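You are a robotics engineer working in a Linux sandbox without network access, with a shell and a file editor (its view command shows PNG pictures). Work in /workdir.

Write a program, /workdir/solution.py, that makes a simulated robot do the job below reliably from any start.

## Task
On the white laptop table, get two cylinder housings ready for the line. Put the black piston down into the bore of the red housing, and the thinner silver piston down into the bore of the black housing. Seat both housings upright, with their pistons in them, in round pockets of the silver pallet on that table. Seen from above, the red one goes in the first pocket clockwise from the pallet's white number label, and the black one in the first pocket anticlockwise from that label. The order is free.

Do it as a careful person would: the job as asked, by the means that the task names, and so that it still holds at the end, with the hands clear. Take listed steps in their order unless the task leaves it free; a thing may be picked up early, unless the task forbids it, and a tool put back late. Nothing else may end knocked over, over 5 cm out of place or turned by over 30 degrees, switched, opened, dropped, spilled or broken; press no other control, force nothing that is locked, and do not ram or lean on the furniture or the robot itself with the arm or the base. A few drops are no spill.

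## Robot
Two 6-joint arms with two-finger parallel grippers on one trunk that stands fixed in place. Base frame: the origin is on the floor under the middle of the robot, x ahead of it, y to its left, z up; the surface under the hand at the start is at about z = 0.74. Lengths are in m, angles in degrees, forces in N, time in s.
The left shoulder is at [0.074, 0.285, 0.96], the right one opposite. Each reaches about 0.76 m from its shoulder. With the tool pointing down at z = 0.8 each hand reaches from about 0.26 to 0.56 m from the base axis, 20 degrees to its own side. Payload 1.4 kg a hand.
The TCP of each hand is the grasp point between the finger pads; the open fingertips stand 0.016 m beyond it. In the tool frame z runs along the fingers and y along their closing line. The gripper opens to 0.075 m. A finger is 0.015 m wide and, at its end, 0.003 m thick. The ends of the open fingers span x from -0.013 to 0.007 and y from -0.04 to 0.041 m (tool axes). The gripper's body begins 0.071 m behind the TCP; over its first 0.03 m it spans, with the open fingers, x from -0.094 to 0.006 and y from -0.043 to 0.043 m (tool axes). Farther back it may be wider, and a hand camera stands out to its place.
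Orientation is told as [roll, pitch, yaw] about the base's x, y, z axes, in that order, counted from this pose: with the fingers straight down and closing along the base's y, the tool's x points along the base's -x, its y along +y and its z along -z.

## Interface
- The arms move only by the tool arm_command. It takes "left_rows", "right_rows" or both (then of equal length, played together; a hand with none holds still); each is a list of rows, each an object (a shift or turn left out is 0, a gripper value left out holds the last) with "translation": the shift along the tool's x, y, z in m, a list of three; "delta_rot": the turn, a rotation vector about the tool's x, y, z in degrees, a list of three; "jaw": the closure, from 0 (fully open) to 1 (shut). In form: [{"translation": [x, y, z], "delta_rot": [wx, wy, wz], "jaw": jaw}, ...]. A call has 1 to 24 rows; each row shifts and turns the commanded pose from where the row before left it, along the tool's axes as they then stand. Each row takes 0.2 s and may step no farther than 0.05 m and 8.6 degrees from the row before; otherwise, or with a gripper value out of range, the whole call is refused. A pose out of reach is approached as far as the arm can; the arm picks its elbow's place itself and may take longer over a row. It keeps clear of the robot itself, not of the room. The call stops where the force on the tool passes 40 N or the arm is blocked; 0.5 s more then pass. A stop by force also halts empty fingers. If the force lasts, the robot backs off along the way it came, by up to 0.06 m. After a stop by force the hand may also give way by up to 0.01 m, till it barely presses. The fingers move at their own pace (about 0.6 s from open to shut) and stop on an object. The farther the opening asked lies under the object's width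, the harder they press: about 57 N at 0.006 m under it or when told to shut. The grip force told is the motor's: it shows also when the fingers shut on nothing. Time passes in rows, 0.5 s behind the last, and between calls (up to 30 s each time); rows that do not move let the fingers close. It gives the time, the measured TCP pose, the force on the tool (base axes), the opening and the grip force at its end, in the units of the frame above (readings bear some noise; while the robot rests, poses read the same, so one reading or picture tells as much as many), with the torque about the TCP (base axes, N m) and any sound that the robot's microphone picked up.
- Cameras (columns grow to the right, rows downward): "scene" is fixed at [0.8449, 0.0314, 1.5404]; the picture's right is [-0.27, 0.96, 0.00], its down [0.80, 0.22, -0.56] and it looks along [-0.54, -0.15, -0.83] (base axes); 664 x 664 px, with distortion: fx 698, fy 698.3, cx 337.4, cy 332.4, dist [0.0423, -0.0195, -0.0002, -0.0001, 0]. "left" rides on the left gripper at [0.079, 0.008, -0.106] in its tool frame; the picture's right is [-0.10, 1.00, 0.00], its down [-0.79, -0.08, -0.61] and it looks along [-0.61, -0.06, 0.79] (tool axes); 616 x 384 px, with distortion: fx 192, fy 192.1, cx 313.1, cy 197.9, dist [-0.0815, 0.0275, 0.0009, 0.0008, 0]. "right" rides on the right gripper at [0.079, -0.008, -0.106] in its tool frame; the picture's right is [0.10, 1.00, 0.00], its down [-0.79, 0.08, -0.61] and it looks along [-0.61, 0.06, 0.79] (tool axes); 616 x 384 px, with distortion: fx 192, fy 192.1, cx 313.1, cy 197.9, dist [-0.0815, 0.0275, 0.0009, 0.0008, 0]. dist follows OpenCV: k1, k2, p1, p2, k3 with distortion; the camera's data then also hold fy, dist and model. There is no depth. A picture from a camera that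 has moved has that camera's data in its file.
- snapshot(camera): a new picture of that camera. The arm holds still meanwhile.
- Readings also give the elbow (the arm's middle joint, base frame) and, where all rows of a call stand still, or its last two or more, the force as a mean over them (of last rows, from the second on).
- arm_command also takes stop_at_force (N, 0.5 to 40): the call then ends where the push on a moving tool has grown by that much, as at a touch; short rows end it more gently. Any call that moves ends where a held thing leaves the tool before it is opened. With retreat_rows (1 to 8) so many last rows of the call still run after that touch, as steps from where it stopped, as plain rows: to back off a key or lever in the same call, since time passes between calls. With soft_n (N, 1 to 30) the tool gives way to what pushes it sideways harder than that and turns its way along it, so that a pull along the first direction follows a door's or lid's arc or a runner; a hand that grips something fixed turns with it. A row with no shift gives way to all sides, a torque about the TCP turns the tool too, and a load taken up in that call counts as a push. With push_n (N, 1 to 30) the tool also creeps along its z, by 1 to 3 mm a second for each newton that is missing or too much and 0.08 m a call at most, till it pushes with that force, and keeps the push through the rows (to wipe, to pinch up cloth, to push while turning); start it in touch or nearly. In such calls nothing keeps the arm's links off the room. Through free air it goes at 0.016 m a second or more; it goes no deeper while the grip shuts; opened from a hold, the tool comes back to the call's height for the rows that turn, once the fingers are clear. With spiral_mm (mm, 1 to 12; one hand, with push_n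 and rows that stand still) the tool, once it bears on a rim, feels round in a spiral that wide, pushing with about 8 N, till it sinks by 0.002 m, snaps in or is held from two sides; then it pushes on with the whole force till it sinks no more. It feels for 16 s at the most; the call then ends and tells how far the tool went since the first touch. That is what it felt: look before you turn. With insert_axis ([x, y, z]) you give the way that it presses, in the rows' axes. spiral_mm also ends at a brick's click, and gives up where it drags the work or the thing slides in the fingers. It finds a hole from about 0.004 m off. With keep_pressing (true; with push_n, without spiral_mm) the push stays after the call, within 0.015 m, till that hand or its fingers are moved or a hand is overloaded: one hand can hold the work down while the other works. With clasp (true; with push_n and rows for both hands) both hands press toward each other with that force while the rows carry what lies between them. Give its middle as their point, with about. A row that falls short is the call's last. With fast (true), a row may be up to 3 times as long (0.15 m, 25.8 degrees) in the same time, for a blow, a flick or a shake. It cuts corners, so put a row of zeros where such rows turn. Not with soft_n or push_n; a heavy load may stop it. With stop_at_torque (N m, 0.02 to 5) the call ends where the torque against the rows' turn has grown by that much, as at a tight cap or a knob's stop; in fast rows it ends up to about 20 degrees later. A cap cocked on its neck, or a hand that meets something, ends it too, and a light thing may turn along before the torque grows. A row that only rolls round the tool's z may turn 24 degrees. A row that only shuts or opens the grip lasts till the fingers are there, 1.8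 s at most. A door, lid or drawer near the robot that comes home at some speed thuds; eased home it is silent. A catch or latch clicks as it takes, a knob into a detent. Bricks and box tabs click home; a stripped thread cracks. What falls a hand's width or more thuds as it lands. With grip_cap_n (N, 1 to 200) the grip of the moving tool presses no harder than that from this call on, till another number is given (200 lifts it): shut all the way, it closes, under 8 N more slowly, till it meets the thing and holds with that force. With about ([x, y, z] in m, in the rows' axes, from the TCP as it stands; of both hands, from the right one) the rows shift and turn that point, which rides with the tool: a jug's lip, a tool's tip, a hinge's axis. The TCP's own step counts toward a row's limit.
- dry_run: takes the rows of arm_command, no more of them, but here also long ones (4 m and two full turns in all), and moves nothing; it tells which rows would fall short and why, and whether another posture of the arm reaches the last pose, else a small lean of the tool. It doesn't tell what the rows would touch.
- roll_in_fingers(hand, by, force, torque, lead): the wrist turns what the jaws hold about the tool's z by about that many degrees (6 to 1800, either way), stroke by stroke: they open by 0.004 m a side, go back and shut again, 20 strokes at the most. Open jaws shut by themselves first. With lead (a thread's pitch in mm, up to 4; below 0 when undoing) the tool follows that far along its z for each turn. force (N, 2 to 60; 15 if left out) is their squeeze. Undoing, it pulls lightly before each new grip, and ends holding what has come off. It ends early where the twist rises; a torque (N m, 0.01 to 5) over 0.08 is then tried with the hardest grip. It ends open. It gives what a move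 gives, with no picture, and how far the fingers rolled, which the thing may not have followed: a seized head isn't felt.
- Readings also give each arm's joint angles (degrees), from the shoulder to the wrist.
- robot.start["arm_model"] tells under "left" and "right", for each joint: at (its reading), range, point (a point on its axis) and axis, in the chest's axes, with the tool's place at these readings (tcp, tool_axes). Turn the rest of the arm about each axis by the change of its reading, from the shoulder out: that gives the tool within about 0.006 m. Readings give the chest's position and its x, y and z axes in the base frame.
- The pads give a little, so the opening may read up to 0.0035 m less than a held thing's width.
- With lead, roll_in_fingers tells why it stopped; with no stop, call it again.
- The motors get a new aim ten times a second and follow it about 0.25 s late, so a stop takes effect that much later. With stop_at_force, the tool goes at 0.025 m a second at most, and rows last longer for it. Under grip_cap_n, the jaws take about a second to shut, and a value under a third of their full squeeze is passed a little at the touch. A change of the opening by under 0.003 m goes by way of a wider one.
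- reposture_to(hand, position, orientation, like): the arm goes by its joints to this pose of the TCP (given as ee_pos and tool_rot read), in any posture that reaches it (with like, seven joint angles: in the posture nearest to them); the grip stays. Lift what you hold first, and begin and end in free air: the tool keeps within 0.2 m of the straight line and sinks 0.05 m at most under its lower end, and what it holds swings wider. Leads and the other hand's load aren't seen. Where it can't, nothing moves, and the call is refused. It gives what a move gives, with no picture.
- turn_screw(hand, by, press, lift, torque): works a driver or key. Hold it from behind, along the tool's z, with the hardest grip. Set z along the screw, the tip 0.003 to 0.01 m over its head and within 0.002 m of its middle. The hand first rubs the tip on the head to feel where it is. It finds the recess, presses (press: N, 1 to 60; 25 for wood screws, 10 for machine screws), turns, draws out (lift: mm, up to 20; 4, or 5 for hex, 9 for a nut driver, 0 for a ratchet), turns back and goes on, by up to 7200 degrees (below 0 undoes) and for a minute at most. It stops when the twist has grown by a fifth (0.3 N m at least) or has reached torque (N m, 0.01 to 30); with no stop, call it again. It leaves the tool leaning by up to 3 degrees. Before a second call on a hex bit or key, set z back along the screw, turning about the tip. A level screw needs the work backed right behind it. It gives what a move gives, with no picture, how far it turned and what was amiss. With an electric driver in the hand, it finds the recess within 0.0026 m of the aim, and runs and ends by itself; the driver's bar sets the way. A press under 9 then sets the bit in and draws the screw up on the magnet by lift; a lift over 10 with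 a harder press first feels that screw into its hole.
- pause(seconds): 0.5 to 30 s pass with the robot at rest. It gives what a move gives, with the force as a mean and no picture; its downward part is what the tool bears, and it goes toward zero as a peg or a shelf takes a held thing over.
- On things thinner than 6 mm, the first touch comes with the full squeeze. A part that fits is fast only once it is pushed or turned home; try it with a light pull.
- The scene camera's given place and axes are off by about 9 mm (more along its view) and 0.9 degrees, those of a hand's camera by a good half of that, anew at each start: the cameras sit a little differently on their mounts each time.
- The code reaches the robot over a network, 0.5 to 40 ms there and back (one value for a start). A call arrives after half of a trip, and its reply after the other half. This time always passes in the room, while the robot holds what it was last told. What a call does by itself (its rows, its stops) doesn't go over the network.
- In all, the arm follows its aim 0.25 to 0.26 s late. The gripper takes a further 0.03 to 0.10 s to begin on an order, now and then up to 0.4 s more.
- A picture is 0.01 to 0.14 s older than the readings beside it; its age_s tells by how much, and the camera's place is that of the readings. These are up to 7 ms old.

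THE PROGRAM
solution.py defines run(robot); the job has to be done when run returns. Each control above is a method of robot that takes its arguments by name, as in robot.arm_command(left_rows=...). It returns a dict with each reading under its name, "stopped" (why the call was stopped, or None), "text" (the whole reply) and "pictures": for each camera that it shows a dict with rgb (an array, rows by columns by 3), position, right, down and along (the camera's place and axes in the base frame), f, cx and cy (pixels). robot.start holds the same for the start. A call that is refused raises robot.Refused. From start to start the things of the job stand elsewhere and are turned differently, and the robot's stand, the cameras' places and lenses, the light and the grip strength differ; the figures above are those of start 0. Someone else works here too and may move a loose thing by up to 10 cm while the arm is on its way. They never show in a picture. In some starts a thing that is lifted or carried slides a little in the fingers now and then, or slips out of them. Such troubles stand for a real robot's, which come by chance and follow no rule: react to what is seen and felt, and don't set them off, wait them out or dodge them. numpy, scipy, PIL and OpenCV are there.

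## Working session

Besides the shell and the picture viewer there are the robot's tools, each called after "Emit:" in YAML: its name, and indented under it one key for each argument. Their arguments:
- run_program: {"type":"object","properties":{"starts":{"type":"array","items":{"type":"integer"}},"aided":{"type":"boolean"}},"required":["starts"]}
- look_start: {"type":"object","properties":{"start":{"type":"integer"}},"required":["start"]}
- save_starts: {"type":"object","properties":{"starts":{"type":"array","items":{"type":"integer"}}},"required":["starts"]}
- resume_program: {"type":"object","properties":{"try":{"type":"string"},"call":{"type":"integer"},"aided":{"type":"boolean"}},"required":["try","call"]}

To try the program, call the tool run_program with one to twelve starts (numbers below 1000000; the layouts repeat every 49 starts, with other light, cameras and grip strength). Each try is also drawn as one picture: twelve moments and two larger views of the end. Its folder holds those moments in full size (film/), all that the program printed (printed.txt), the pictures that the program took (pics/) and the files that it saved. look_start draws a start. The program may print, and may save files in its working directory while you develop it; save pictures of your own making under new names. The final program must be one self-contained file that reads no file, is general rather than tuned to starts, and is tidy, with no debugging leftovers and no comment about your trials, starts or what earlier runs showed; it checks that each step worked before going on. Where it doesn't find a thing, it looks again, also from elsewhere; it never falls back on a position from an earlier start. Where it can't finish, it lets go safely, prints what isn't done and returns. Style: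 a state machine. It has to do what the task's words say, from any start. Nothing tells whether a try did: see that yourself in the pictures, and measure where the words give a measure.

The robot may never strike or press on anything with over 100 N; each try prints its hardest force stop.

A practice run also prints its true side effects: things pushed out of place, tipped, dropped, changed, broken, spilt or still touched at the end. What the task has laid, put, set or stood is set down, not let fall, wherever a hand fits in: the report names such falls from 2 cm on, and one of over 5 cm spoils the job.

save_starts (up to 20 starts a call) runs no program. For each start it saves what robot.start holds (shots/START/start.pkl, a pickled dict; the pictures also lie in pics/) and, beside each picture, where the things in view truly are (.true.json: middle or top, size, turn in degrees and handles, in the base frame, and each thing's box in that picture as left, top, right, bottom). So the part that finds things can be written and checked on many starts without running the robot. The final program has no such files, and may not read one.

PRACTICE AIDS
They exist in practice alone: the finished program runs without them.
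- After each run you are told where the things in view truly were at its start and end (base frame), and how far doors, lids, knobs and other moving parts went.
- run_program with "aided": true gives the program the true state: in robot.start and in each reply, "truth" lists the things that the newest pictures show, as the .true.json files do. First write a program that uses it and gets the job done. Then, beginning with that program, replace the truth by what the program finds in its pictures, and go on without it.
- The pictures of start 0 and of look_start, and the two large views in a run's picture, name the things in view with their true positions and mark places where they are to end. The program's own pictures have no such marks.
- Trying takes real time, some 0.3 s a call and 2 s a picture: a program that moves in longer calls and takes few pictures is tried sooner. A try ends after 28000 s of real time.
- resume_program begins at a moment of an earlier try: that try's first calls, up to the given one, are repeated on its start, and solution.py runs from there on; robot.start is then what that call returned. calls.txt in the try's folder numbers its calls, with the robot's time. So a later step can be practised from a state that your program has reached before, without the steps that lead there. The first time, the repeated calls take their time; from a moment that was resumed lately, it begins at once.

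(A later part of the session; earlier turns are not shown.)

Emit:
run_program:
  starts: [2,35,26,13]
  aided: true

```text
start 2: the program ran to its end; ended at 271 s after 204 calls; force stops 0; side effects: housing black is still touched; picture: runs/011_start2/film.png
truly, at the start (base frame, m): large piston middle [0.548, -0.223, 0.752], turned -164.0 degrees; housing red top [0.595, -0.26, 0.743], turned -135.0 degrees; small piston middle [0.577, -0.308, 0.752], turned -83.0 degrees; housing black top [0.474, -0.179, 0.743], turned 41.0 degrees; large-bore housing middle [0.595, -0.26, 0.752], turned -145.0 degrees; fourth pocket of pallet 04 top [0.374, -0.008, 0.777], turned 136.0 degrees; small-bore housing middle [0.474, -0.179, 0.752], turned 135.0 degrees; second pocket of pallet 04 top [0.296, -0.088, 0.777], turned 136.0 degrees; network plug tab middle [0.344, -0.25, 0.765], turned to -0.0 degrees (shut 0.0, open 18.0); network plug middle [0.344, -0.25, 0.754], turned -137.0 degrees; carrier pallet middle [0.359, -0.072, 0.76], turned 136.0 degrees; laptop middle [0.228, -0.413, 0.752], turned -137.0 degrees; laptop lid middle [0.358, -0.553, 0.869], turned to 125.1 degrees (shut 0.0, open 135.0); large-bore housing middle [0.516, -0.375, 0.752], turned 135.0 degrees; network lead middle [0.514, -0.081, 0.745]
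truly, at the end (base frame, m): large piston middle [0.548, -0.223, 0.752], turned -164.0 degrees; housing red top [0.595, -0.26, 0.743], turned -135.0 degrees; small piston middle [0.511, -0.281, 0.752], turned -83.0 degrees; housing black top [0.296, -0.087, 0.814], turned 61.0 degrees; large-bore housing middle [0.595, -0.26, 0.752], turned -145.0 degrees; fourth pocket of pallet 04 top [0.374, -0.008, 0.777], turned 136.0 degrees; small-bore housing middle [0.294, -0.086, 0.823], turned 156.0 degrees; second pocket of pallet 04 top [0.297, -0.088, 0.777], turned 136.0 degrees; carrier pallet middle [0.359, -0.072, 0.76], turned 136.0 degrees; network plug tab middle [0.344, -0.25, 0.765], turned to -0.0 degrees (shut 0.0, open 18.0); network plug middle [0.344, -0.25, 0.754], turned -137.0 degrees; network lead middle [0.514, -0.081, 0.745]; laptop middle [0.228, -0.413, 0.752], turned -137.0 degrees; large-bore housing middle [0.516, -0.375, 0.752], turned 135.0 degrees
truly, parts that move: network plug tab turns from 0 (shut) to 18 (open) degrees: -0 at the start, -0 to -0 on the way, -0 at the end; laptop lid turns from 0 (shut) to 135 (open) degrees: 125.1 at the start, 125.1 to 125.1 on the way, 125.1 at the end
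at [ -1.62   2.29 -10.99]
   pallet 0.73 [-0.04 -0.25  0.05  0.13  0.01  0.01]
   held 0.21 [ 5.58 -1.81 29.25] [-0.32  0.   -0.95] change [-1.28 -0.09 -0.36 -0.   -0.42  0.  ]
   housing [0.03 0.26 0.32] 0.5047395986626687
   side 0.99 -> 0.02
PTRIAL 4 dy -2 tilt 20 before [-5.47 -2.01  5.27] slid [ 4.62 -1.82 -8.99] flat [ -2.52  -2.08 -11.07]
   pallet 0.73 [ 0.83  0.81 -0.04  0.07 -0.1  -0.11]
   held 0.20 [ 4.34 -2.11 29.02] [-0.34  0.   -0.94] change [-1.23 -0.3  -0.23 -0.11  1.05  0.04]
   housing [ 0.15  0.25 -0.2 ] 0.46563252668862054
   side -0.41 -> 0.37
   side 0.41 -> 0.38
PTRIAL 5 dy 0 tilt 10 before [-7.7   0.29  7.07] slid [  2.18   0.47 -10.45] flat [ -0.56   0.36 -11.3 ]
   pallet 0.67 [ 0.14  0.26  0.21  0.09  0.03 -0.03]
   held 0.21 [ 3.94 -3.08 29.35] [-0.35 -0.   -0.94] change [-0.41 -0.97  0.34 -0.25  0.59  0.09]
   housing [-0.67  0.35 -0.19] 0.45521553369287066
   side -1.49 -> -0.31
PTRIAL 6 dy 1 tilt 10 before [-7.    0.67  4.56] slid [  1.87   0.84 -11.02] flat [ -2.35  -0.05 -10.7 ]
   pallet 0.61 [ 0.48 -0.02  0.5   0.07  0.05 -0.19]
   held 0.15 [ 3.15 -3.37 28.95] [-0.39 -0.   -0.92] change [-0.78 -0.29 -0.4   0.05  2.71 -0.02]
   housing [-1.09  0.36  0.01] 0.5337102832223162
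   side 0.59 -> 0.89
   side 0.89 -> 0.61
   side 0.60 -> 0.98
   side 0.97 -> 0.95
PTRIAL 7 dy 0 tilt 0 before [-8.74  0.89  4.51] slid [  1.17   1.77 -11.52] flat [-0.56  1.27 -9.41]
   pallet 0.73 [-2.41 -1.51  0.09 -0.26  0.19  0.37]
   held 0.15 [ 2.49 -4.47 28.79] [-0.36 -0.01 -0.93] change [-0.67 -1.1  -0.16 -0.15 -1.91  0.06]
   housing [-0.45  0.41  0.03] 0.4954625379143678
   side -1.51 -> 0.57
   side 0.62 -> 0.98
   side 0.97 -> 1.07
   side 1.08 -> 0.83
PTRIAL 8 dy 1.5 tilt 30 before [-6.32  2.37  0.53] slid [ 5.41  2.52 -9.88] flat [ -1.84   3.14 -11.3 ]
   pallet 0.69 [ 1.76  0.46  0.05  0.13 -0.15 -0.08]
   held 0.31 [ 4.41 -4.65 29.72] [-0.35 -0.01 -0.94] change [ 1.92 -0.18  0.93 -0.15 -0.91  0.06]
   housing [ 0.26  0.32 -0.86] 0.4628344095256318
   side 2.01 -> 1.18
   side 1.14 -> 1.52
   side 1.49 -> 1.18
   side 1.15 -> 1.45
PTRIAL 9 dy -3 tilt 20 before [-12.09  -1.47   2.09] slid [ 6.08 -0.   -8.84] flat [ -1.36   0.67 -12.21]
   pallet 0.71 [-0.5   0.1  -0.18 -0.01  0.06  0.02]
   held 0.18 [ 3.37 -5.39 29.34] [-0.31 -0.01 -0.95] change [-1.03 -0.74 -0.38 -0.16 -2.26  0.05]
   housing [ 0.05  0.45 -0.61] 0.45369139165457634
PTRIAL 10 dy 0 tilt 20 before [-5.18 -0.29  5.54] slid [ 6.23  1.19 -9.17] flat [ -0.47   1.78 -11.33]

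start 35: the program ran to its end; ended at 250 s after 199 calls; force stops 0; side effects: none; picture: runs/011_start35/film.png
truly, at the start (base frame, m): large piston middle [0.612, -0.346, 0.752], turned -111.0 degrees; housing red top [0.557, -0.273, 0.743], turned -88.0 degrees; small piston middle [0.52, -0.32, 0.752], turned 149.0 degrees; housing black top [0.468, -0.226, 0.743], turned -126.0 degrees; large-bore housing middle [0.557, -0.273, 0.752], turned -98.0 degrees; fourth pocket of pallet 04 top [0.393, 0.02, 0.777], turned 174.0 degrees; small-bore housing middle [0.468, -0.226, 0.752], turned -32.0 degrees; second pocket of pallet 04 top [0.382, -0.091, 0.777], turned 174.0 degrees; network plug tab middle [0.379, -0.285, 0.765], turned to -0.0 degrees (shut 0.0, open 18.0); network plug middle [0.379, -0.285, 0.754], turned -137.0 degrees; laptop middle [0.263, -0.448, 0.752], turned -137.0 degrees; carrier pallet middle [0.421, -0.04, 0.76], turned 174.0 degrees; laptop lid middle [0.394, -0.588, 0.869], turned to 125.1 degrees (shut 0.0, open 135.0); large-bore housing middle [0.552, -0.41, 0.752], turned 135.0 degrees; network lead middle [0.549, -0.116, 0.745]
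truly, at the end (base frame, m): large piston middle [0.612, -0.346, 0.752], turned -111.0 degrees; housing red top [0.557, -0.273, 0.743], turned -88.0 degrees; small piston middle [0.384, -0.093, 0.792], turned 178.0 degrees; housing black top [0.383, -0.093, 0.78], turned -104.0 degrees; large-bore housing middle [0.557, -0.273, 0.752], turned -98.0 degrees; fourth pocket of pallet 04 top [0.394, 0.018, 0.777], turned 175.0 degrees; small-bore housing middle [0.383, -0.093, 0.789], turned -10.0 degrees; second pocket of pallet 04 top [0.384, -0.092, 0.777], turned 175.0 degrees; carrier pallet middle [0.423, -0.04, 0.76], turned 175.0 degrees; network lead middle [0.55, -0.117, 0.745]; network plug tab middle [0.379, -0.285, 0.765], turned to -0.0 degrees (shut 0.0, open 18.0); network plug middle [0.379, -0.285, 0.754], turned -137.0 degrees; large-bore housing middle [0.552, -0.41, 0.752], turned 135.0 degrees; laptop middle [0.263, -0.448, 0.752], turned -137.0 degrees
truly, parts that move: network plug tab turns from 0 (shut) to 18 (open) degrees: -0 at the start, -0 to -0 on the way, -0 at the end; laptop lid turns from 0 (shut) to 135 (open) degrees: 125.1 at the start, 125.1 to 125.2 on the way, 125.2 at the end
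.36 0.09] 0.4267703297932923
   side -1.90 -> -0.67
   side -0.62 -> -0.52
   side -0.51 -> -0.34
PTRIAL 3 dy 2 tilt 20 before [-6.66  1.69  2.5 ] slid [ 1.34  0.61 -6.87] flat [ -1.77   0.16 -11.58]
   pallet 0.65 [ 0.66 -1.57  0.16 -0.09 -0.05 -0.25]
   held 0.36 [ 9.38 -0.13 28.28] [-0.24 -0.01 -0.97] change [-0.22  0.05  0.23 -0.08 -2.16  0.02]
   housing [-0.08  0.32  0.03] 0.41693927448871493
PTRIAL 4 dy -2 tilt 20 before [-6.54 -1.85  7.44] slid [ 0.47 -0.79 -6.41] flat [ -0.64  -0.14 -11.92]
   pallet 0.66 [-0.15  2.35 -0.14  0.25 -0.05  0.24]
   held 0.40 [ 9.28 -0.12 28.48] [-0.25 -0.01 -0.97] change [-0.1   0.01  0.19 -0.09  0.42  0.02]
   housing [-0.22  0.16 -0.14] 0.3421816990751967
PTRIAL 5 dy 0 tilt 10 before [-8.06 -0.31  8.23] slid [ 0.61 -1.01 -7.57] flat [ -1.25  -1.18 -11.76]
   pallet 0.64 [-0.26  0.13 -0.18 -0.    0.01  0.  ]
   held 0.40 [ 9.1  -0.11 28.64] [-0.24 -0.01 -0.97] change [-0.18  0.01  0.16 -0.09 -0.39  0.02]
   housing [-0.08  0.15 -0.3 ] 0.3602960124270723
   side -0.61 -> -0.63
   side -0.64 -> -0.89
   side -0.91 -> 0.04
PTRIAL 6 dy 1 tilt 10 before [-5.03  1.08  3.45] slid [ 3.51  1.29 -5.92] flat [ -1.17   0.56 -12.37]
   pallet 0.62 [ 0.8  -0.15  0.32  0.26  0.05 -0.12]
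   held 0.38 [ 9.03  0.   28.75] [-0.24 -0.01 -0.97] change [-0.07  0.11  0.12 -0.    0.09  0.  ]
   housing [0.63 0.63 0.65] 0.27368111626093206
   side -0.66 -> -0.26
PTRIAL 7 dy 0 tilt 0 before [-9.72 -0.27  3.17] slid [ 1.81  0.03 -9.37] flat [ -2.99   0.43 -12.39]
   pallet 0.7 [-1.58 -0.46  1.36 -0.66  0.    0.42]
   held 0.43 [ 9.03 -0.14 28.91] [-0.24 -0.01 -0.97] change [ 0.   -0.14  0.15 -0.07 -0.37  0.02]
   housing [-0.59  0.83  0.89] 0.5395951159961175
   side 0.73 -> -0.08
PTRIAL 8 dy 1.5 tilt 30 before [-5.05  1.44  1.67] slid [ 0.32  0.45 -5.14] flat [ -0.32   0.41 -12.25]
   pallet 0.62 [ 1.35 -1.8  -0.6   0.14  0.15 -0.26]
   held 0.43 [ 9.07 -0.11 28.87] [-0.24 -0.01 -0.97] change [ 0.04  0.03 -0.03 -0.08  0.16  0.02]
   housing [-0.12  0.62 -0.02] 0.4078551688277182
   side 1.64 -> 0.78
   side 0.71 -> -0.09
PTRIAL 9 dy -3 tilt 20 before [-7.37 -3.03  7.56] slid [ 1.08 -2.17 -6.81] flat [ -0.07  -0.61 -12.23]
   pallet 0.64 [-0.92  0.64 -0.24 -0.12  0.    0.11]
   held 0.44 [ 8.81 -0.07 29.16] [-0.22 -0.01 -0.98] change [-0.27  0.04  0.28 -0.09 -1.16  0.02]
   housing [-0.05 -0.01 -0.12] 0.4490116870571739
   side 0.99 -> 0.34
PTRIAL 10 dy 0 tilt 20 before [-7.05  0.36  5.55] slid [ 1.01  0.47 -7.09] flat [ -0.06   1.29 -11.55]

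start 26: the program ran to its end; ended at 275 s after 210 calls; force stops 0; side effects: none; picture: runs/011_start26/film.png
truly, at the start (base frame, m): large piston middle [0.552, -0.148, 0.752], turned -54.0 degrees; housing red top [0.501, -0.161, 0.743], turned 58.0 degrees; small piston middle [0.542, -0.261, 0.752], turned 71.0 degrees; housing black top [0.464, -0.105, 0.743], turned -106.0 degrees; large-bore housing middle [0.501, -0.161, 0.752], turned 48.0 degrees; fourth pocket of pallet 04 top [0.366, 0.121, 0.777], turned 130.0 degrees; small-bore housing middle [0.464, -0.105, 0.752], turned -12.0 degrees; second pocket of pallet 04 top [0.281, 0.05, 0.777], turned 130.0 degrees; carrier pallet middle [0.345, 0.059, 0.76], turned 130.0 degrees; network plug tab middle [0.308, -0.215, 0.765], turned to -0.0 degrees (shut 0.0, open 18.0); network plug middle [0.309, -0.214, 0.754], turned -137.0 degrees; network lead middle [0.479, -0.046, 0.745]; laptop middle [0.192, -0.378, 0.752], turned -137.0 degrees; large-bore housing middle [0.481, -0.339, 0.752], turned 135.0 degrees; laptop lid middle [0.323, -0.518, 0.869], turned to 125.1 degrees (shut 0.0, open 135.0); air pressure knob middle [0.751, 0.126, 0.943], turned to 180.0 degrees (shut 0.0, open 240.0)
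truly, at the end (base frame, m): large piston middle [0.552, -0.148, 0.752], turned -54.0 degrees; housing red top [0.501, -0.161, 0.743], turned 58.0 degrees; small piston middle [0.542, -0.261, 0.752], turned 71.0 degrees; housing black top [0.464, -0.105, 0.743], turned -106.0 degrees; large-bore housing middle [0.501, -0.161, 0.752], turned 48.0 degrees; fourth pocket of pallet 04 top [0.366, 0.121, 0.777], turned 130.0 degrees; small-bore housing middle [0.464, -0.105, 0.752], turned -12.0 degrees; second pocket of pallet 04 top [0.281, 0.05, 0.777], turned 130.0 degrees; carrier pallet middle [0.345, 0.059, 0.76], turned 130.0 degrees; network lead middle [0.479, -0.046, 0.745]; network plug tab middle [0.308, -0.215, 0.765], turned to -0.0 degrees (shut 0.0, open 18.0); network plug middle [0.309, -0.214, 0.754], turned -137.0 degrees
truly, parts that move: network plug tab turns from 0 (shut) to 18 (open) degrees: -0 at the start, -0 to -0 on the way, -0 at the end; laptop lid turns from 0 (shut) to 135 (open) degrees: 125.1 at the start, 125.1 to 125.1 on the way, 125.1 at the end; air pressure knob turns from 0 (shut) to 240 (open) degrees: 180 at the start, 180 to 180 on the way, 180 at the end
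 slid [ 9.57  0.74 -4.2 ] flat [ 1.34 -0.9  -7.98]
   pallet 0.2 [ 2.27 -1.67  1.99  0.13  1.33 -0.24]
   held 0.17 [21.83 -2.82 33.85] [-0.54 -0.01 -0.84] change [ 1.06 -0.05  0.53  0.26  2.73 -0.17]
   housing [-0.69  0.92  0.07] 0.08914500946333678
PTRIAL 4 dy -2 tilt 20 before [-4.97 -1.97  6.61] slid [ 6.88 -2.29 -8.12] flat [ 0.98 -4.14 -8.18]
   pallet 0.16 [-2.24 -0.78  4.75  1.93  1.96  1.88]
   held 0.14 [21.22 -2.04 33.57] [-0.53 -0.01 -0.85] change [-0.61  0.78 -0.27  0.1  -0.76 -0.06]
   housing [-0.48 -0.96  0.36] 0.061701743192546364
   side 1.82 -> -1.18
   side -1.19 -> -1.06
   side -1.01 -> -1.24
   side -1.15 -> -0.62
PTRIAL 5 dy 0 tilt 10 before [10.62 -0.63 15.37] slid [ 8.74 -2.23 -5.45] flat [ 1.29 -3.32 -8.95]
   pallet 0.16 [ 3.5  -0.97  0.2   1.96 -0.06  0.71]
   held 0.15 [21.27 -2.16 33.38] [-0.53 -0.01 -0.85] change [ 0.06 -0.12 -0.19  0.03 -0.16 -0.02]
   housing [-1.12 -0.08 -0.63] 0.07324489029082074
   side 0.97 -> -1.82
   side -1.86 -> -0.17
PTRIAL 6 dy 1 tilt 10 before [ 1.72  0.94 17.68] slid [ 5.11 -0.11 -9.18] flat [ 1.31 -1.11 -8.34]
   pallet 0.19 [ 5.77 -0.81 -3.23  0.95 -1.55 -0.03]
   held 0.11 [21.92 -2.06 33.51] [-0.55 -0.01 -0.83] change [ 0.64  0.1   0.13 -0.03  1.94  0.02]
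   housing [ 0.16  2.3  -0.19] 0.09701264608122058
   side 1.54 -> -0.89
   side -0.94 -> -1.11
   side -0.98 -> -1.22
   side -1.05 -> -0.87
PTRIAL 7 dy 0 tilt 0 before [ 0.02 -1.5  23.62] slid [ 5.69 -2.45 -6.56] flat [ 2.03 -3.36 -8.66]
   pallet 0.17 [-0.23  2.67 -0.48 -0.78  0.06 -0.65]
   held 0.16 [23.07 -1.96 34.14] [-0.6  -0.01 -0.8 ] change [ 1.15  0.11  0.63  0.14  2.94 -0.1 ]
   housing [ 0.65 -2.26 -0.21] 0.13737619067776372
   side 1.55 -> 0.07
PTRIAL 8 dy 1.5 tilt 30 before [-5.81  1.47 13.65] slid [ 6.61  0.35 -6.37] flat [ 1.02 -1.13 -8.4 ]
   pallet 0.11 [ 2.63  0.97 -3.78  0.97  1.1   1.56]
   held 0.17 [22.02 -1.17 33.89] [-0.64 -0.01 -0.77] change [-1.05  0.78 -0.24  0.03  2.94 -0.02]
   housing [-1.53 -1.37 -0.29] 0.0817416787559423
   side 2.53 -> -0.53
   side -0.65 -> -0.72
   side -0.63 -> -0.53
   side -0.43 -> -0.33
PTRIAL 9 dy -3 tilt 20 before [11.79 -3.36 26.99] slid [ 5.53 -4.34 -6.52] flat [ 1.73 -5.8  -8.37]
   pallet 0.12 [ 1.08 -0.89  2.04 -1.08 -2.7  -1.36]
   held 0.12 [21.06 -0.46 33.47] [-0.63 -0.   -0.77] change [-0.96  0.71 -0.42  0.06 -0.28 -0.05]
   housing [-0.04 -0.92 -0.17] 0.07339963681978476
PTRIAL 10 dy 0 tilt 20 before [-4.3  -0.75 10.33] slid [ 4.41 -2.79 -7.09] flat [ 0.19 -4.41 -7.19]

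start 13: the program ran to its end; ended at 337 s after 241 calls; force stops 0; side effects: none; picture: runs/011_start13/film.png
truly, at the start (base frame, m): large piston middle [0.665, -0.219, 0.752], turned 80.0 degrees; housing red top [0.606, -0.366, 0.743], turned 146.0 degrees; small piston middle [0.546, -0.392, 0.752], turned -152.0 degrees; housing black top [0.52, -0.346, 0.743], turned -142.0 degrees; large-bore housing middle [0.606, -0.366, 0.752], turned 136.0 degrees; fourth pocket of pallet 04 top [0.39, -0.13, 0.777], turned -13.0 degrees; small-bore housing middle [0.52, -0.346, 0.752], turned -48.0 degrees; second pocket of pallet 04 top [0.415, -0.022, 0.777], turned -13.0 degrees; carrier pallet middle [0.369, -0.068, 0.76], turned -13.0 degrees; network plug tab middle [0.344, -0.321, 0.765], turned to -0.0 degrees (shut 0.0, open 18.0); network plug middle [0.344, -0.32, 0.754], turned -137.0 degrees; laptop lid middle [0.358, -0.624, 0.869], turned to 125.1 degrees (shut 0.0, open 135.0); laptop middle [0.228, -0.484, 0.752], turned -137.0 degrees; large-bore housing middle [0.516, -0.445, 0.752], turned 135.0 degrees; network lead middle [0.514, -0.152, 0.745]
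truly, at the end (base frame, m): large piston middle [0.665, -0.219, 0.752], turned 80.0 degrees; housing red top [0.606, -0.366, 0.743], turned 146.0 degrees; small piston middle [0.546, -0.392, 0.752], turned -152.0 degrees; housing black top [0.552, -0.284, 0.743], turned -131.0 degrees; large-bore housing middle [0.606, -0.366, 0.752], turned 136.0 degrees; fourth pocket of pallet 04 top [0.389, -0.118, 0.777], turned 6.0 degrees; small-bore housing middle [0.552, -0.284, 0.752], turned -37.0 degrees; second pocket of pallet 04 top [0.378, -0.008, 0.777], turned 6.0 degrees; carrier pallet middle [0.35, -0.066, 0.76], turned 6.0 degrees; network lead middle [0.514, -0.152, 0.745]; network plug tab middle [0.344, -0.321, 0.765], turned to -0.0 degrees (shut 0.0, open 18.0); network plug middle [0.344, -0.32, 0.754], turned -137.0 degrees; emergency stop middle [0.573, 0.707, 0.87], slid to 0.0 (shut 0.0, open 0.007); teaching pin middle [0.793, -0.018, 0.805], turned 135.0 degrees; air pressure knob middle [0.787, 0.02, 0.943], turned to 180.0 degrees (shut 0.0, open 240.0)
truly, parts that move: network plug tab turns from 0 (shut) to 18 (open) degrees: -0 at the start, -0 to -0 on the way, -0 at the end; laptop lid turns from 0 (shut) to 135 (open) degrees: 125.1 at the start, 125.1 to 125.1 on the way, 125.1 at the end; emergency stop slides from 0 (shut) to 7 (open) mm: 0 at the start, 0 to 0 on the way, 0 at the end; air pressure knob turns from 0 (shut) to 240 (open) degrees: 180 at the start, 180 to 180 on the way, 180 at the end
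0.59 28.95] [-0.56 -0.   -0.83] change [-0.07  0.04 -0.07  0.    0.48 -0.  ]
   housing [ 1.16 -0.04  0.98] 0.26584059379446506
   side 2.67 -> 2.64
   side 2.59 -> 1.53
   side 1.42 -> 1.57
   side 1.54 -> 1.59
PTRIAL 4 dy -2 tilt 20 before [-14.88  -0.33  -0.31] slid [ 3.61  1.17 -6.4 ] flat [ -3.05   1.35 -10.24]
   pallet 0.66 [1.38 2.43 0.3  2.2  1.44 0.1 ]
   held 0.18 [-2.62  0.69 29.92] [-0.52 -0.   -0.85] change [ 2.    0.1   0.97 -0.   -2.32  0.  ]
   housing [ 2.   -0.33  1.19] 0.2253445381982099
   side 1.29 -> 1.18
   side 1.09 -> 0.32
PTRIAL 5 dy 0 tilt 10 before [-15.24   0.46   2.44] slid [ 4.17  2.04 -6.94] flat [-2.21  2.3  -9.72]
   pallet 0.68 [-1.24 -0.29  0.53 -0.58  0.47  0.25]
   held 0.20 [-1.69  0.73 30.37] [-0.51 -0.   -0.86] change [ 0.94  0.04  0.45  0.   -0.83 -0.  ]
   housing [1.64 0.22 1.27] 0.19425889648020347
   side -0.42 -> 0.63
   side 0.61 -> 1.76
   side 1.73 -> 0.25
PTRIAL 6 dy 1 tilt 10 before [-12.27   1.33   1.31] slid [ 3.05  2.33 -8.05] flat [-2.45  2.34 -9.79]
   pallet 0.64 [ 1.74  1.19  1.16  1.96  1.18 -0.05]
   held 0.14 [-1.03  0.69 30.74] [-0.5  -0.   -0.87] change [ 0.65 -0.05  0.37 -0.02 -0.93  0.01]
   housing [ 1.82 -0.63  1.93] 0.21830974838774145
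   side 1.90 -> 0.49
   side 0.41 -> 1.73
   side 1.73 -> 0.66
   side 0.59 -> 0.32
PTRIAL 7 dy 0 tilt 0 before [-15.57   0.42   1.19] slid [ 3.95  1.65 -6.86] flat [ -5.14   1.44 -12.84]
   pallet 0.21 [-1.66  0.19 -2.48 -3.34  1.02  1.64]
   held 0.13 [-0.52  0.64 31.05] [-0.49 -0.   -0.87] change [ 0.52 -0.05  0.31 -0.01 -0.85  0.01]
   housing [ 2.92 -2.93  0.13] 0.08536949926587348
   side -1.02 -> 0.76
   side 0.82 -> 0.54
   side 0.50 -> 0.25
PTRIAL 8 dy 1.5 tilt 30 before [-19.15   2.21   1.82] slid [ 5.47  2.31 -7.38] flat [ -3.64   2.32 -11.  ]
   pallet 0.7 [-1.65 -4.27  0.92 -2.42 -2.07  0.23]
   held 0.23 [-1.78  0.74 30.25] [-0.51 -0.   -0.86] change [-1.27  0.1  -0.81 -0.01  1.37  0.01]
   housing [0.89 0.16 0.98] 0.23938584333754048
   side -1.34 -> -0.35
PTRIAL 9 dy -3 tilt 20 before [-4.71 -3.61  5.69] slid [ 2.04 -3.67 -7.98] flat [ -3.19  -2.43 -10.92]
   pallet 0.7 [ 0.37 -0.94 -0.16  0.66 -0.83 -0.34]
   held 0.23 [-4.08  0.32 28.86] [-0.52 -0.   -0.85] change [-2.3  -0.42 -1.39  0.05  0.99 -0.03]
   housing [ 0.5  -0.07  1.13] 0.29024248585152745
   side 2.67 -> 0.91
   side 0.80 -> 0.79
   side 0.77 -> 0.83
   side 0.84 -> 1.86
PTRIAL 10 dy 0 tilt 20 before [-14.56   1.77  -2.2 ] slid [ 2.22  2.77 -8.58] flat [ -3.96   3.35 -11.39]
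```

```bash
cd /workdir; ls; ls dev src runs; wc -l src/*.py dev/*.py
```

```text
dev
pics
runs
shots
solution.py
start0
dev:
build.py
cam.py
common.py
f1.py
f2.py
f3.py
f4.py
f5.py
f6.py
f7.py
finger.npy
fingfit.pkl
fit0.py
k1.py
kin.py
lay.py
lib.py
mounts.pkl
p1.py
p2.py
p3.py
p4.py
palavg.npy
palavg.py
plot.py
reach.py
src
summ.py
t1.pkl
t1.py
t2.pkl
t2.py
t3.py
t4.py
t5.py
viz.py
x1.py
x2.py
x3.py
xlib.py

runs:
002_start1
005_start0
006_start0
007_start10
007_start2
007_start26
007_start35
008_start2
008_start26
008_start35
009_start2
009_start35
010_start2
010_start35
011_start13
011_start2
011_start26
011_start35
    8 dev/build.py
   16 dev/cam.py
   24 dev/common.py
   26 dev/f1.py
   29 dev/f2.py
   23 dev/f3.py
   50 dev/f4.py
   20 dev/f5.py
   48 dev/f6.py
   40 dev/f7.py
   84 dev/fit0.py
   16 dev/k1.py
   16 dev/kin.py
   19 dev/lay.py
  577 dev/lib.py
   14 dev/p1.py
   14 dev/p2.py
   21 dev/p3.py
   51 dev/p4.py
   38 dev/palavg.py
   17 dev/plot.py
   30 dev/reach.py
   14 dev/summ.py
   19 dev/t1.py
   30 dev/t2.py
   49 dev/t3.py
   47 dev/t4.py
   19 dev/t5.py
   22 dev/viz.py
   89 dev/x1.py
   28 dev/x2.py
   34 dev/x3.py
   81 dev/xlib.py
 1613 total
wc: 'src/*.py': No such file or directory
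```

```bash
cd /workdir; cat src/00_head.py src/10_kinematics.py src/20_edges.py
```

```text
cat: src/00_head.py: No such file or directory
cat: src/10_kinematics.py: No such file or directory
cat: src/20_edges.py: No such file or directory
```

```bash
cd /workdir; cat src/30_shapes.py src/40_arm.py src/50_find.py
```

```text
cat: src/30_shapes.py: No such file or directory
cat: src/40_arm.py: No such file or directory
cat: src/50_find.py: No such file or directory
```

```bash
cd /workdir; cat dev/x1.py dev/x3.py dev/build.py dev/viz.py dev/common.py
```

```text
import pickle
np.set_printoptions(precision=2,suppress=True,linewidth=200)
LOG=[]
def thing(r,name,k=0):
    return np.array([t.get('centre',t.get('top')) for t in r['truth'] if t['name']==name][k])
def level(pose,z):
    return frame([*pose[:2,3],z],turn(np.arctan2(pose[1,0],pose[0,0])*Z))
class XA(Arm):
    def command(s,aims,opening=None,**o):
        ok=super().command(aims,opening,**o)
        if not ok: print('   STOP',s.reply['stopped'],[l for l in s.reply['text'].split('\n') if 'reach' in l])
        LOG.append(dict(k='cmd',aims=np.array(aims),read=s.read,o=o,t=s.reply['time_s'],f=s.reply[s.side+'_contact_force'],ok=ok,text=s.reply['text'] if o else ''))
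        return ok
    def look(s,tag=''):
        v=super().look();LOG.append(dict(k='look',tag=tag,rgb=v.rgb.astype(np.uint8),view={k:x for k,x in vars(v).items() if k not in('rgb','light')},read=s.read,width=s.width,mount=s.mount,offsets=s.offsets));s.entry=LOG[-1];return v
    def go(s,p,R,**k):
        q=solve_joints(s.base,frame(p,R));assert joint_room(q)>0,(p,q/DEG)
        return s.travel([q],**k)
    def az(s,p): return np.arctan2(*(np.array(p)-s.base)[1::-1])
    def pallet_update(s,v,fit,P):
        J=jacobian(s.base,s.joints,fit.pose[:3,3]);s.correct(v,J,twist_between(fit.pose,P),fit.covariance+np.diag([.0005]*3+[.15*DEG]*3)**2)
    def height_update(s,v,fit,z,floor=.001):
        J=jacobian(s.base,s.joints,fit.pose[:3,3])[2:3];s.correct(v,J,np.array([z-fit.pose[2,3]]),fit.covariance[2:3,2:3]+floor**2)
    def find(s,v,sh,p,half=.012,z=None):
        g,sc=best_shift(v,sh,frame(p),grid(span(half,.001),span(half,.001),[0]))
        f=fit_outline(v,sh,g,[.005]*3+[.7*DEG]*3,reach=2.5)
        if z is not None:
            c=inverse(v.pose)@f.pose;dz=f.pose[2,3]-z
            if sh.radius>.015: s.height_update(v,f,z)
            p=(v.pose@c)[:3,3];p=v.eye+(p-v.eye)*(z-v.eye[2])/(p[2]-v.eye[2])
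            print('   find r%.0f sc %.2f sup %.2f dz %.1f'%(sh.radius*1000,sc,f.support,dz*1000),p*1000)
            return p
        return f
def setup(robot):
    L=XA(robot,'left');A=XA(robot,'right')
    L.travel([np.array([25,-10,110,60,0,0])*DEG])
    t=[t for t in robot.start['truth'] if t['name']=='carrier pallet'][0];P=frame([*t['centre'][:2],.781],turn(t['yaw']*DEG*Z));c=P[:3,3]
    first=True
    for h,lean,roll in((.17,0,0),(.10,20,30),(.06,5,-20)):
        R=tool_axes(A.az(c),lean*DEG,roll*DEG);u=R@A.mount[:3,2];p=c-u*(h+.1)/-u[2]-R@A.mount[:3,3]
        p[2]=max(p[2],.85)
        A.go(p,R);v=A.look('pal')
        if first: print('mount',A.find_mount(v),A.mount[:3,3]*1000);f=search_pallet(v,c,.07)
        else: f=fit_outline(v,Pallet,P,[.02]*3+[.1]*3,reach=6)
        print('pallet',round(f.support,2),twist_between(P,f.pose)*np.r_[[1000]*3,[57.3]*3]);A.pallet_update(v,f,P);first=False
    print('offsets',A.offsets/DEG)
    return A,P
def settle(A,p,R,tol=.001,tries=3):
    q=solve_joints(A.base,frame(p,R));bias=0
    for k in range(tries):
        A.shake_to(q-A.offsets+bias);e=A.tool[:3,3]-p
        print('   settle',e*1000,(A.joints-q)/DEG)
        if length(e[:2])<tol and abs(e[2])<2*tol: break
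        bias=bias+.5*(q-A.joints)
def pick(A,sh,p,lean,depth,opening,roll=0,TABLE_Z=.74,near=False):
    p=np.array([*p[:2],TABLE_Z]);R=tool_axes(A.az(p),lean*DEG,roll*DEG)
    grip=lambda p:p+Z*(sh.height-depth)-R@[.002,0,.016]
    if not near:
        t=A.tool;A.go([*t[:2,3],max(t[2,3],.86)],t[:3,:3])
        A.go(grip(p)-R[:,2]*.06+Z*.02,R,opening=opening);p=A.find(A.look('pre'),sh,p,.02,TABLE_Z)
        A.go(grip(p)-R[:,2]*(depth+.012),R);v=A.look('pre2');p=A.find(v,sh,p,.005,TABLE_Z)
    A.go(grip(p),R,pace=.2,opening=opening);print('   grasp err',(A.tool[:3,3]-grip(p))*1000)
    if not near: v=A.look('at');p=A.find(v,sh,p,.003,TABLE_Z);print('   grasp err',(A.tool[:3,3]-grip(p))*1000)
    A.set_opening(0,grip_cap_n=30);print('   width',A.width,A.reply['right_grip_force'],(A.tool[:3,3]-grip(p))*1000)
    H=inverse(A.tool)@frame(p);H[1,3]=0
    A.go(A.tool[:3,3]+Z*(.014 if near else .075),R,pace=.5)
    if near: return H
    return held(A,A.look('held'),sh,H,.002)
def held(A,v,sh,H,s=.001):
    T=A.tool;f=fit_outline(v,sh,T@H,[s,.0005,s,.5*DEG,3*DEG,.5*DEG],T[:3,:3],reach=3)
    H2=inverse(T)@f.pose;print('   held %.2f'%f.support,H2[:3,3]*1000,H2[:3,2],'change',twist_between(H,H2)*np.r_[[1000]*3,[57.3]*3]);A.entry['held']=(vars(sh),H2)
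    return H2
def save(): pickle.dump(LOG,open('log.pkl','wb'))

def see_pallet(A,v,P):
    f=fit_outline(v,Pallet,P,[.005]*3+[.02]*3,reach=3);print('   pallet',round(f.support,2),twist_between(P,f.pose)*np.r_[[1000]*3,[57.3]*3]);A.pallet_update(v,f,P)
def sideways(A,H,goal,tol=.0004):
    for k in range(4):
        T=A.tool;e=((T@H)[:3,3]-goal)@T[:3,1]
        if abs(e)<tol: break
        J=jacobian(A.base,A.joints,(T@H)[:3,3])[:3].T@T[:3,1];j=4 if abs(e)<.004 else 0
        aim=A.read.copy();aim[j]-=e/J[j];sw=np.zeros((7,6));sw[:6,j]=np.linspace(1,.4,6)*(-1)**np.arange(6)*STICTION[j]*3*-np.sign(e/J[j])
        A.command(list(aim+sw));print('   side %.2f -> %.2f'%(e*1000,((A.tool@H)[:3,3]-goal)@T[:3,1]*1000))
def planar(A,poses,pace):
    """joints 1, 5, 6 keep their aims"""
    Q=[]
    for T in poses:
        q=solve_joints(A.base,T);q[[0,4,5]]=A.joints[[0,4,5]];Q.append(q)
    return A.travel(Q,pace)
def run(robot):
  try:
    A,P=setup(robot);st=robot.start;rng=np.random.default_rng(int(abs(P[0,3])*1e4))
    hp=thing(st,'small-bore housing');lean=20
    H=pick(A,BLACK_HOUSING,hp,lean,.016,.065)
    pocket=carry(P,[.034,.0555,-.004]);az=A.az(pocket);u=heading(az);w=np.cross(Z,u);B=np.array([u,w,Z]);print('pocket r',length((pocket-A.base)[:2]))
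    def tp(H,d,tilt):
        now=np.arctan2(-H[0,2],-H[2,2]);R=tool_axes(az,now-tilt*DEG,0);return frame(pocket+np.array(d)@B*MM-R@H[:3,3],R)
    go=lambda T,**k:A.go(T[:3,3],T[:3,:3],**k)
    off=lambda:B@((A.tool@H)[:3,3]-pocket)*1000
    go(tp(H,[0,0,35],0))
    for k,(dy,tilt) in enumerate([(0,7),(1,7),(-2,7),(3,7),(0,0),(-1.5,0),(2,10),(0,7)]):
        go(tp(H,[-5,dy,13],tilt),pace=.3);v=A.look('over');see_pallet(A,v,P);H=held(A,v,BLACK_HOUSING,H)
        sideways(A,H,pocket+w*dy*MM);o0=off()
        planar(A,[tp(H,[-2.5,dy,4],tilt),tp(H,[1,dy,-1],tilt),tp(H,[4,dy,-3],tilt)],.06);o1=off()
        planar(A,[tp(H,[1,dy,-5],0)],.2);o2=off()
        A.set_opening(.052);o3=off();T=A.tool;go(shifted(T,Z*.025),pace=.3)
        v=A.look('set');see_pallet(A,v,P);f=fit_outline(v,BLACK_HOUSING,frame(pocket+Z*.001),[.003]*3+[8*DEG]*3,reach=4)
        e=B@(f.pose[:3,3]-pocket)*1000
        print('HTRIAL',k,'dy',dy,'tilt',tilt,'before',o0,'slid',o1,'flat',o2,'open',o3,'=> at',e,'axis',B[:2]@f.pose[:3,2]/DEG,'sup %.2f'%f.support,'truth',thing(A.reply,'small-bore housing'))
        if k<7: H=pick(A,BLACK_HOUSING,f.pose[:3,3],lean,.016,.055,TABLE_Z=f.pose[2,3],near=True)
    sp=thing(st,'small piston');H=pick(A,SILVER_PISTON,sp,30,.009,.03)
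    seat=pocket.copy();pocket=seat+Z*.025
    go(shifted(A.tool,Z*.03));go(tp(H,[-10,0,25],20))
    for k,(dy,tilt) in enumerate([(0,20),(1,20),(-1,20),(2,20),(-2,20),(0,10),(1,10),(0,0),(1.5,30),(-3,20),(0,20)]):
        go(tp(H,[-7,dy,8],tilt),pace=.3);v=A.look('over2');see_pallet(A,v,P);H=held(A,v,SILVER_PISTON,H)
        f=fit_outline(v,BLACK_HOUSING,frame(seat),[.002,.002,.001]+[1*DEG]*3,reach=3);pocket=carry(f.pose,Z*.025);print('   housing',B@(f.pose[:3,3]-seat)*1000,f.support)
        sideways(A,H,pocket+w*dy*MM);o0=off()
        planar(A,[tp(H,[-2,dy,1],tilt),tp(H,[1,dy,-3.5],tilt),tp(H,[2.5,dy,-8],tilt)],.06);o1=off()
        planar(A,[tp(H,[0,dy,-9],tilt/3)],.3);o2=off();A.look('in')
        print('PTRIAL',k,'dy',dy,'tilt',tilt,'before',o0,'slid',o1,'flat',o2)
        if k<10: planar(A,[tp(H,[0,dy,6],tilt/3)],.2)
    A.set_opening(.02);go(shifted(A.tool,Z*.03),pace=.3);A.look('end')
  finally: save()
import glob,sys
parts=sorted(glob.glob('/workdir/dev/src/*.py'))
tail=[a for a in sys.argv[1:] if a.endswith('.py')]
if tail and '--job' not in sys.argv: parts=[p for p in parts if 'job' not in p]
text='\n\n'.join(open(p).read().rstrip('\n')+'\n' for p in parts)
open('/workdir/dev/lib.py','w').write('\n\n'.join(open(p).read().rstrip('\n')+'\n' for p in sorted(glob.glob('/workdir/dev/src/*.py'))))
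for t in tail: text+='\n\n'+open(t).read()
if '--lib' not in sys.argv: open('/workdir/solution.py','w').write(text)
from lib import *
from common import montage,load,truth
import pickle
np.set_printoptions(precision=2,suppress=True,linewidth=200)
def show(view,items,size=300,pad=8,gain=None,box=None):
    U=[];W=[]
    for shape,pose in items:
        e=shape.outline(carry(inverse(pose),view.eye));P,uv,n=in_picture(view,e,pose)
        off,st=nearest_steps(view.light@shape.channel,uv,n,e[:,9],1.5)
        U.append(uv);W.append(np.where(view.shows(uv),st**2/(st**2+shape.faint**2)/(1+(off/.375)**2),-1))
    uv=np.vstack(U);w=np.concatenate(W)
    c=(uv.min(0)+uv.max(0))/2;h=(uv.max(0)-uv.min(0)).max()/2+pad
    if box: c,h=np.array(box[:2]),box[2]
    z=size/(2*h);lo=c-h
    im=cv2.warpAffine(view.rgb,np.float32([[z,0,-lo[0]*z],[0,z,-lo[1]*z]]),(size,size),flags=cv2.INTER_CUBIC).clip(0,255)
    im=(255*(im/255)**.6 if gain is None else np.clip(150+(im/(np.median(im.reshape(-1,3),0)+1)-1)*150*gain,0,255)).astype(np.uint8)
    for a,k in zip(uv,w): cv2.circle(im,tuple(((a-lo)*z*8).clip(-1e5,1e5).astype(int)),8,(0,255,0) if k>.3 else (255,0,0) if k>=0 else (0,0,255),-1,cv2.LINE_AA,3)
    return im

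def view_of(e):
    v=View.__new__(View);vars(v).update(e['view']);v.rgb=e['rgb'].astype(np.float32);v.light=(v.rgb/255)**GAMMA;return v
def log(run): return pickle.load(open(f'/workdir/runs/{run}/log.pkl','rb'))
import json,pickle,glob,numpy as np,cv2
def load(s):
    return pickle.load(open(f'/workdir/shots/{s}/start.pkl','rb'))
def truth(s):
    T={}
    for c in ('scene','left','right'):
        try: t=json.load(open(f'/workdir/shots/{s}/pics/000_{c}.true.json'))['things']
        except: continue
        for x in t:
            key=x['name']
            p=x.get('centre',x.get('top'))
            T.setdefault(key,[])
            if not any(np.allclose(p,y.get('centre',y.get('top'))) for y in T[key]): T[key].append(x)
    return T
def montage(ims,cols,path,labels=None):
    h=max(i.shape[0] for i in ims);w=max(i.shape[1] for i in ims)
    rows=(len(ims)+cols-1)//cols
    M=np.zeros((rows*h,cols*w,3),np.uint8)
    for k,i in enumerate(ims):
        i=np.ascontiguousarray(i).copy()
        if i.ndim==2: i=np.dstack([i]*3)
        if labels: cv2.putText(i,str(labels[k]),(4,18),0,0.6,(255,255,0),2)
        M[k//cols*h:k//cols*h+i.shape[0],k%cols*w:k%cols*w+i.shape[1]]=i
    cv2.imwrite(path,M[:,:,::-1])
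```

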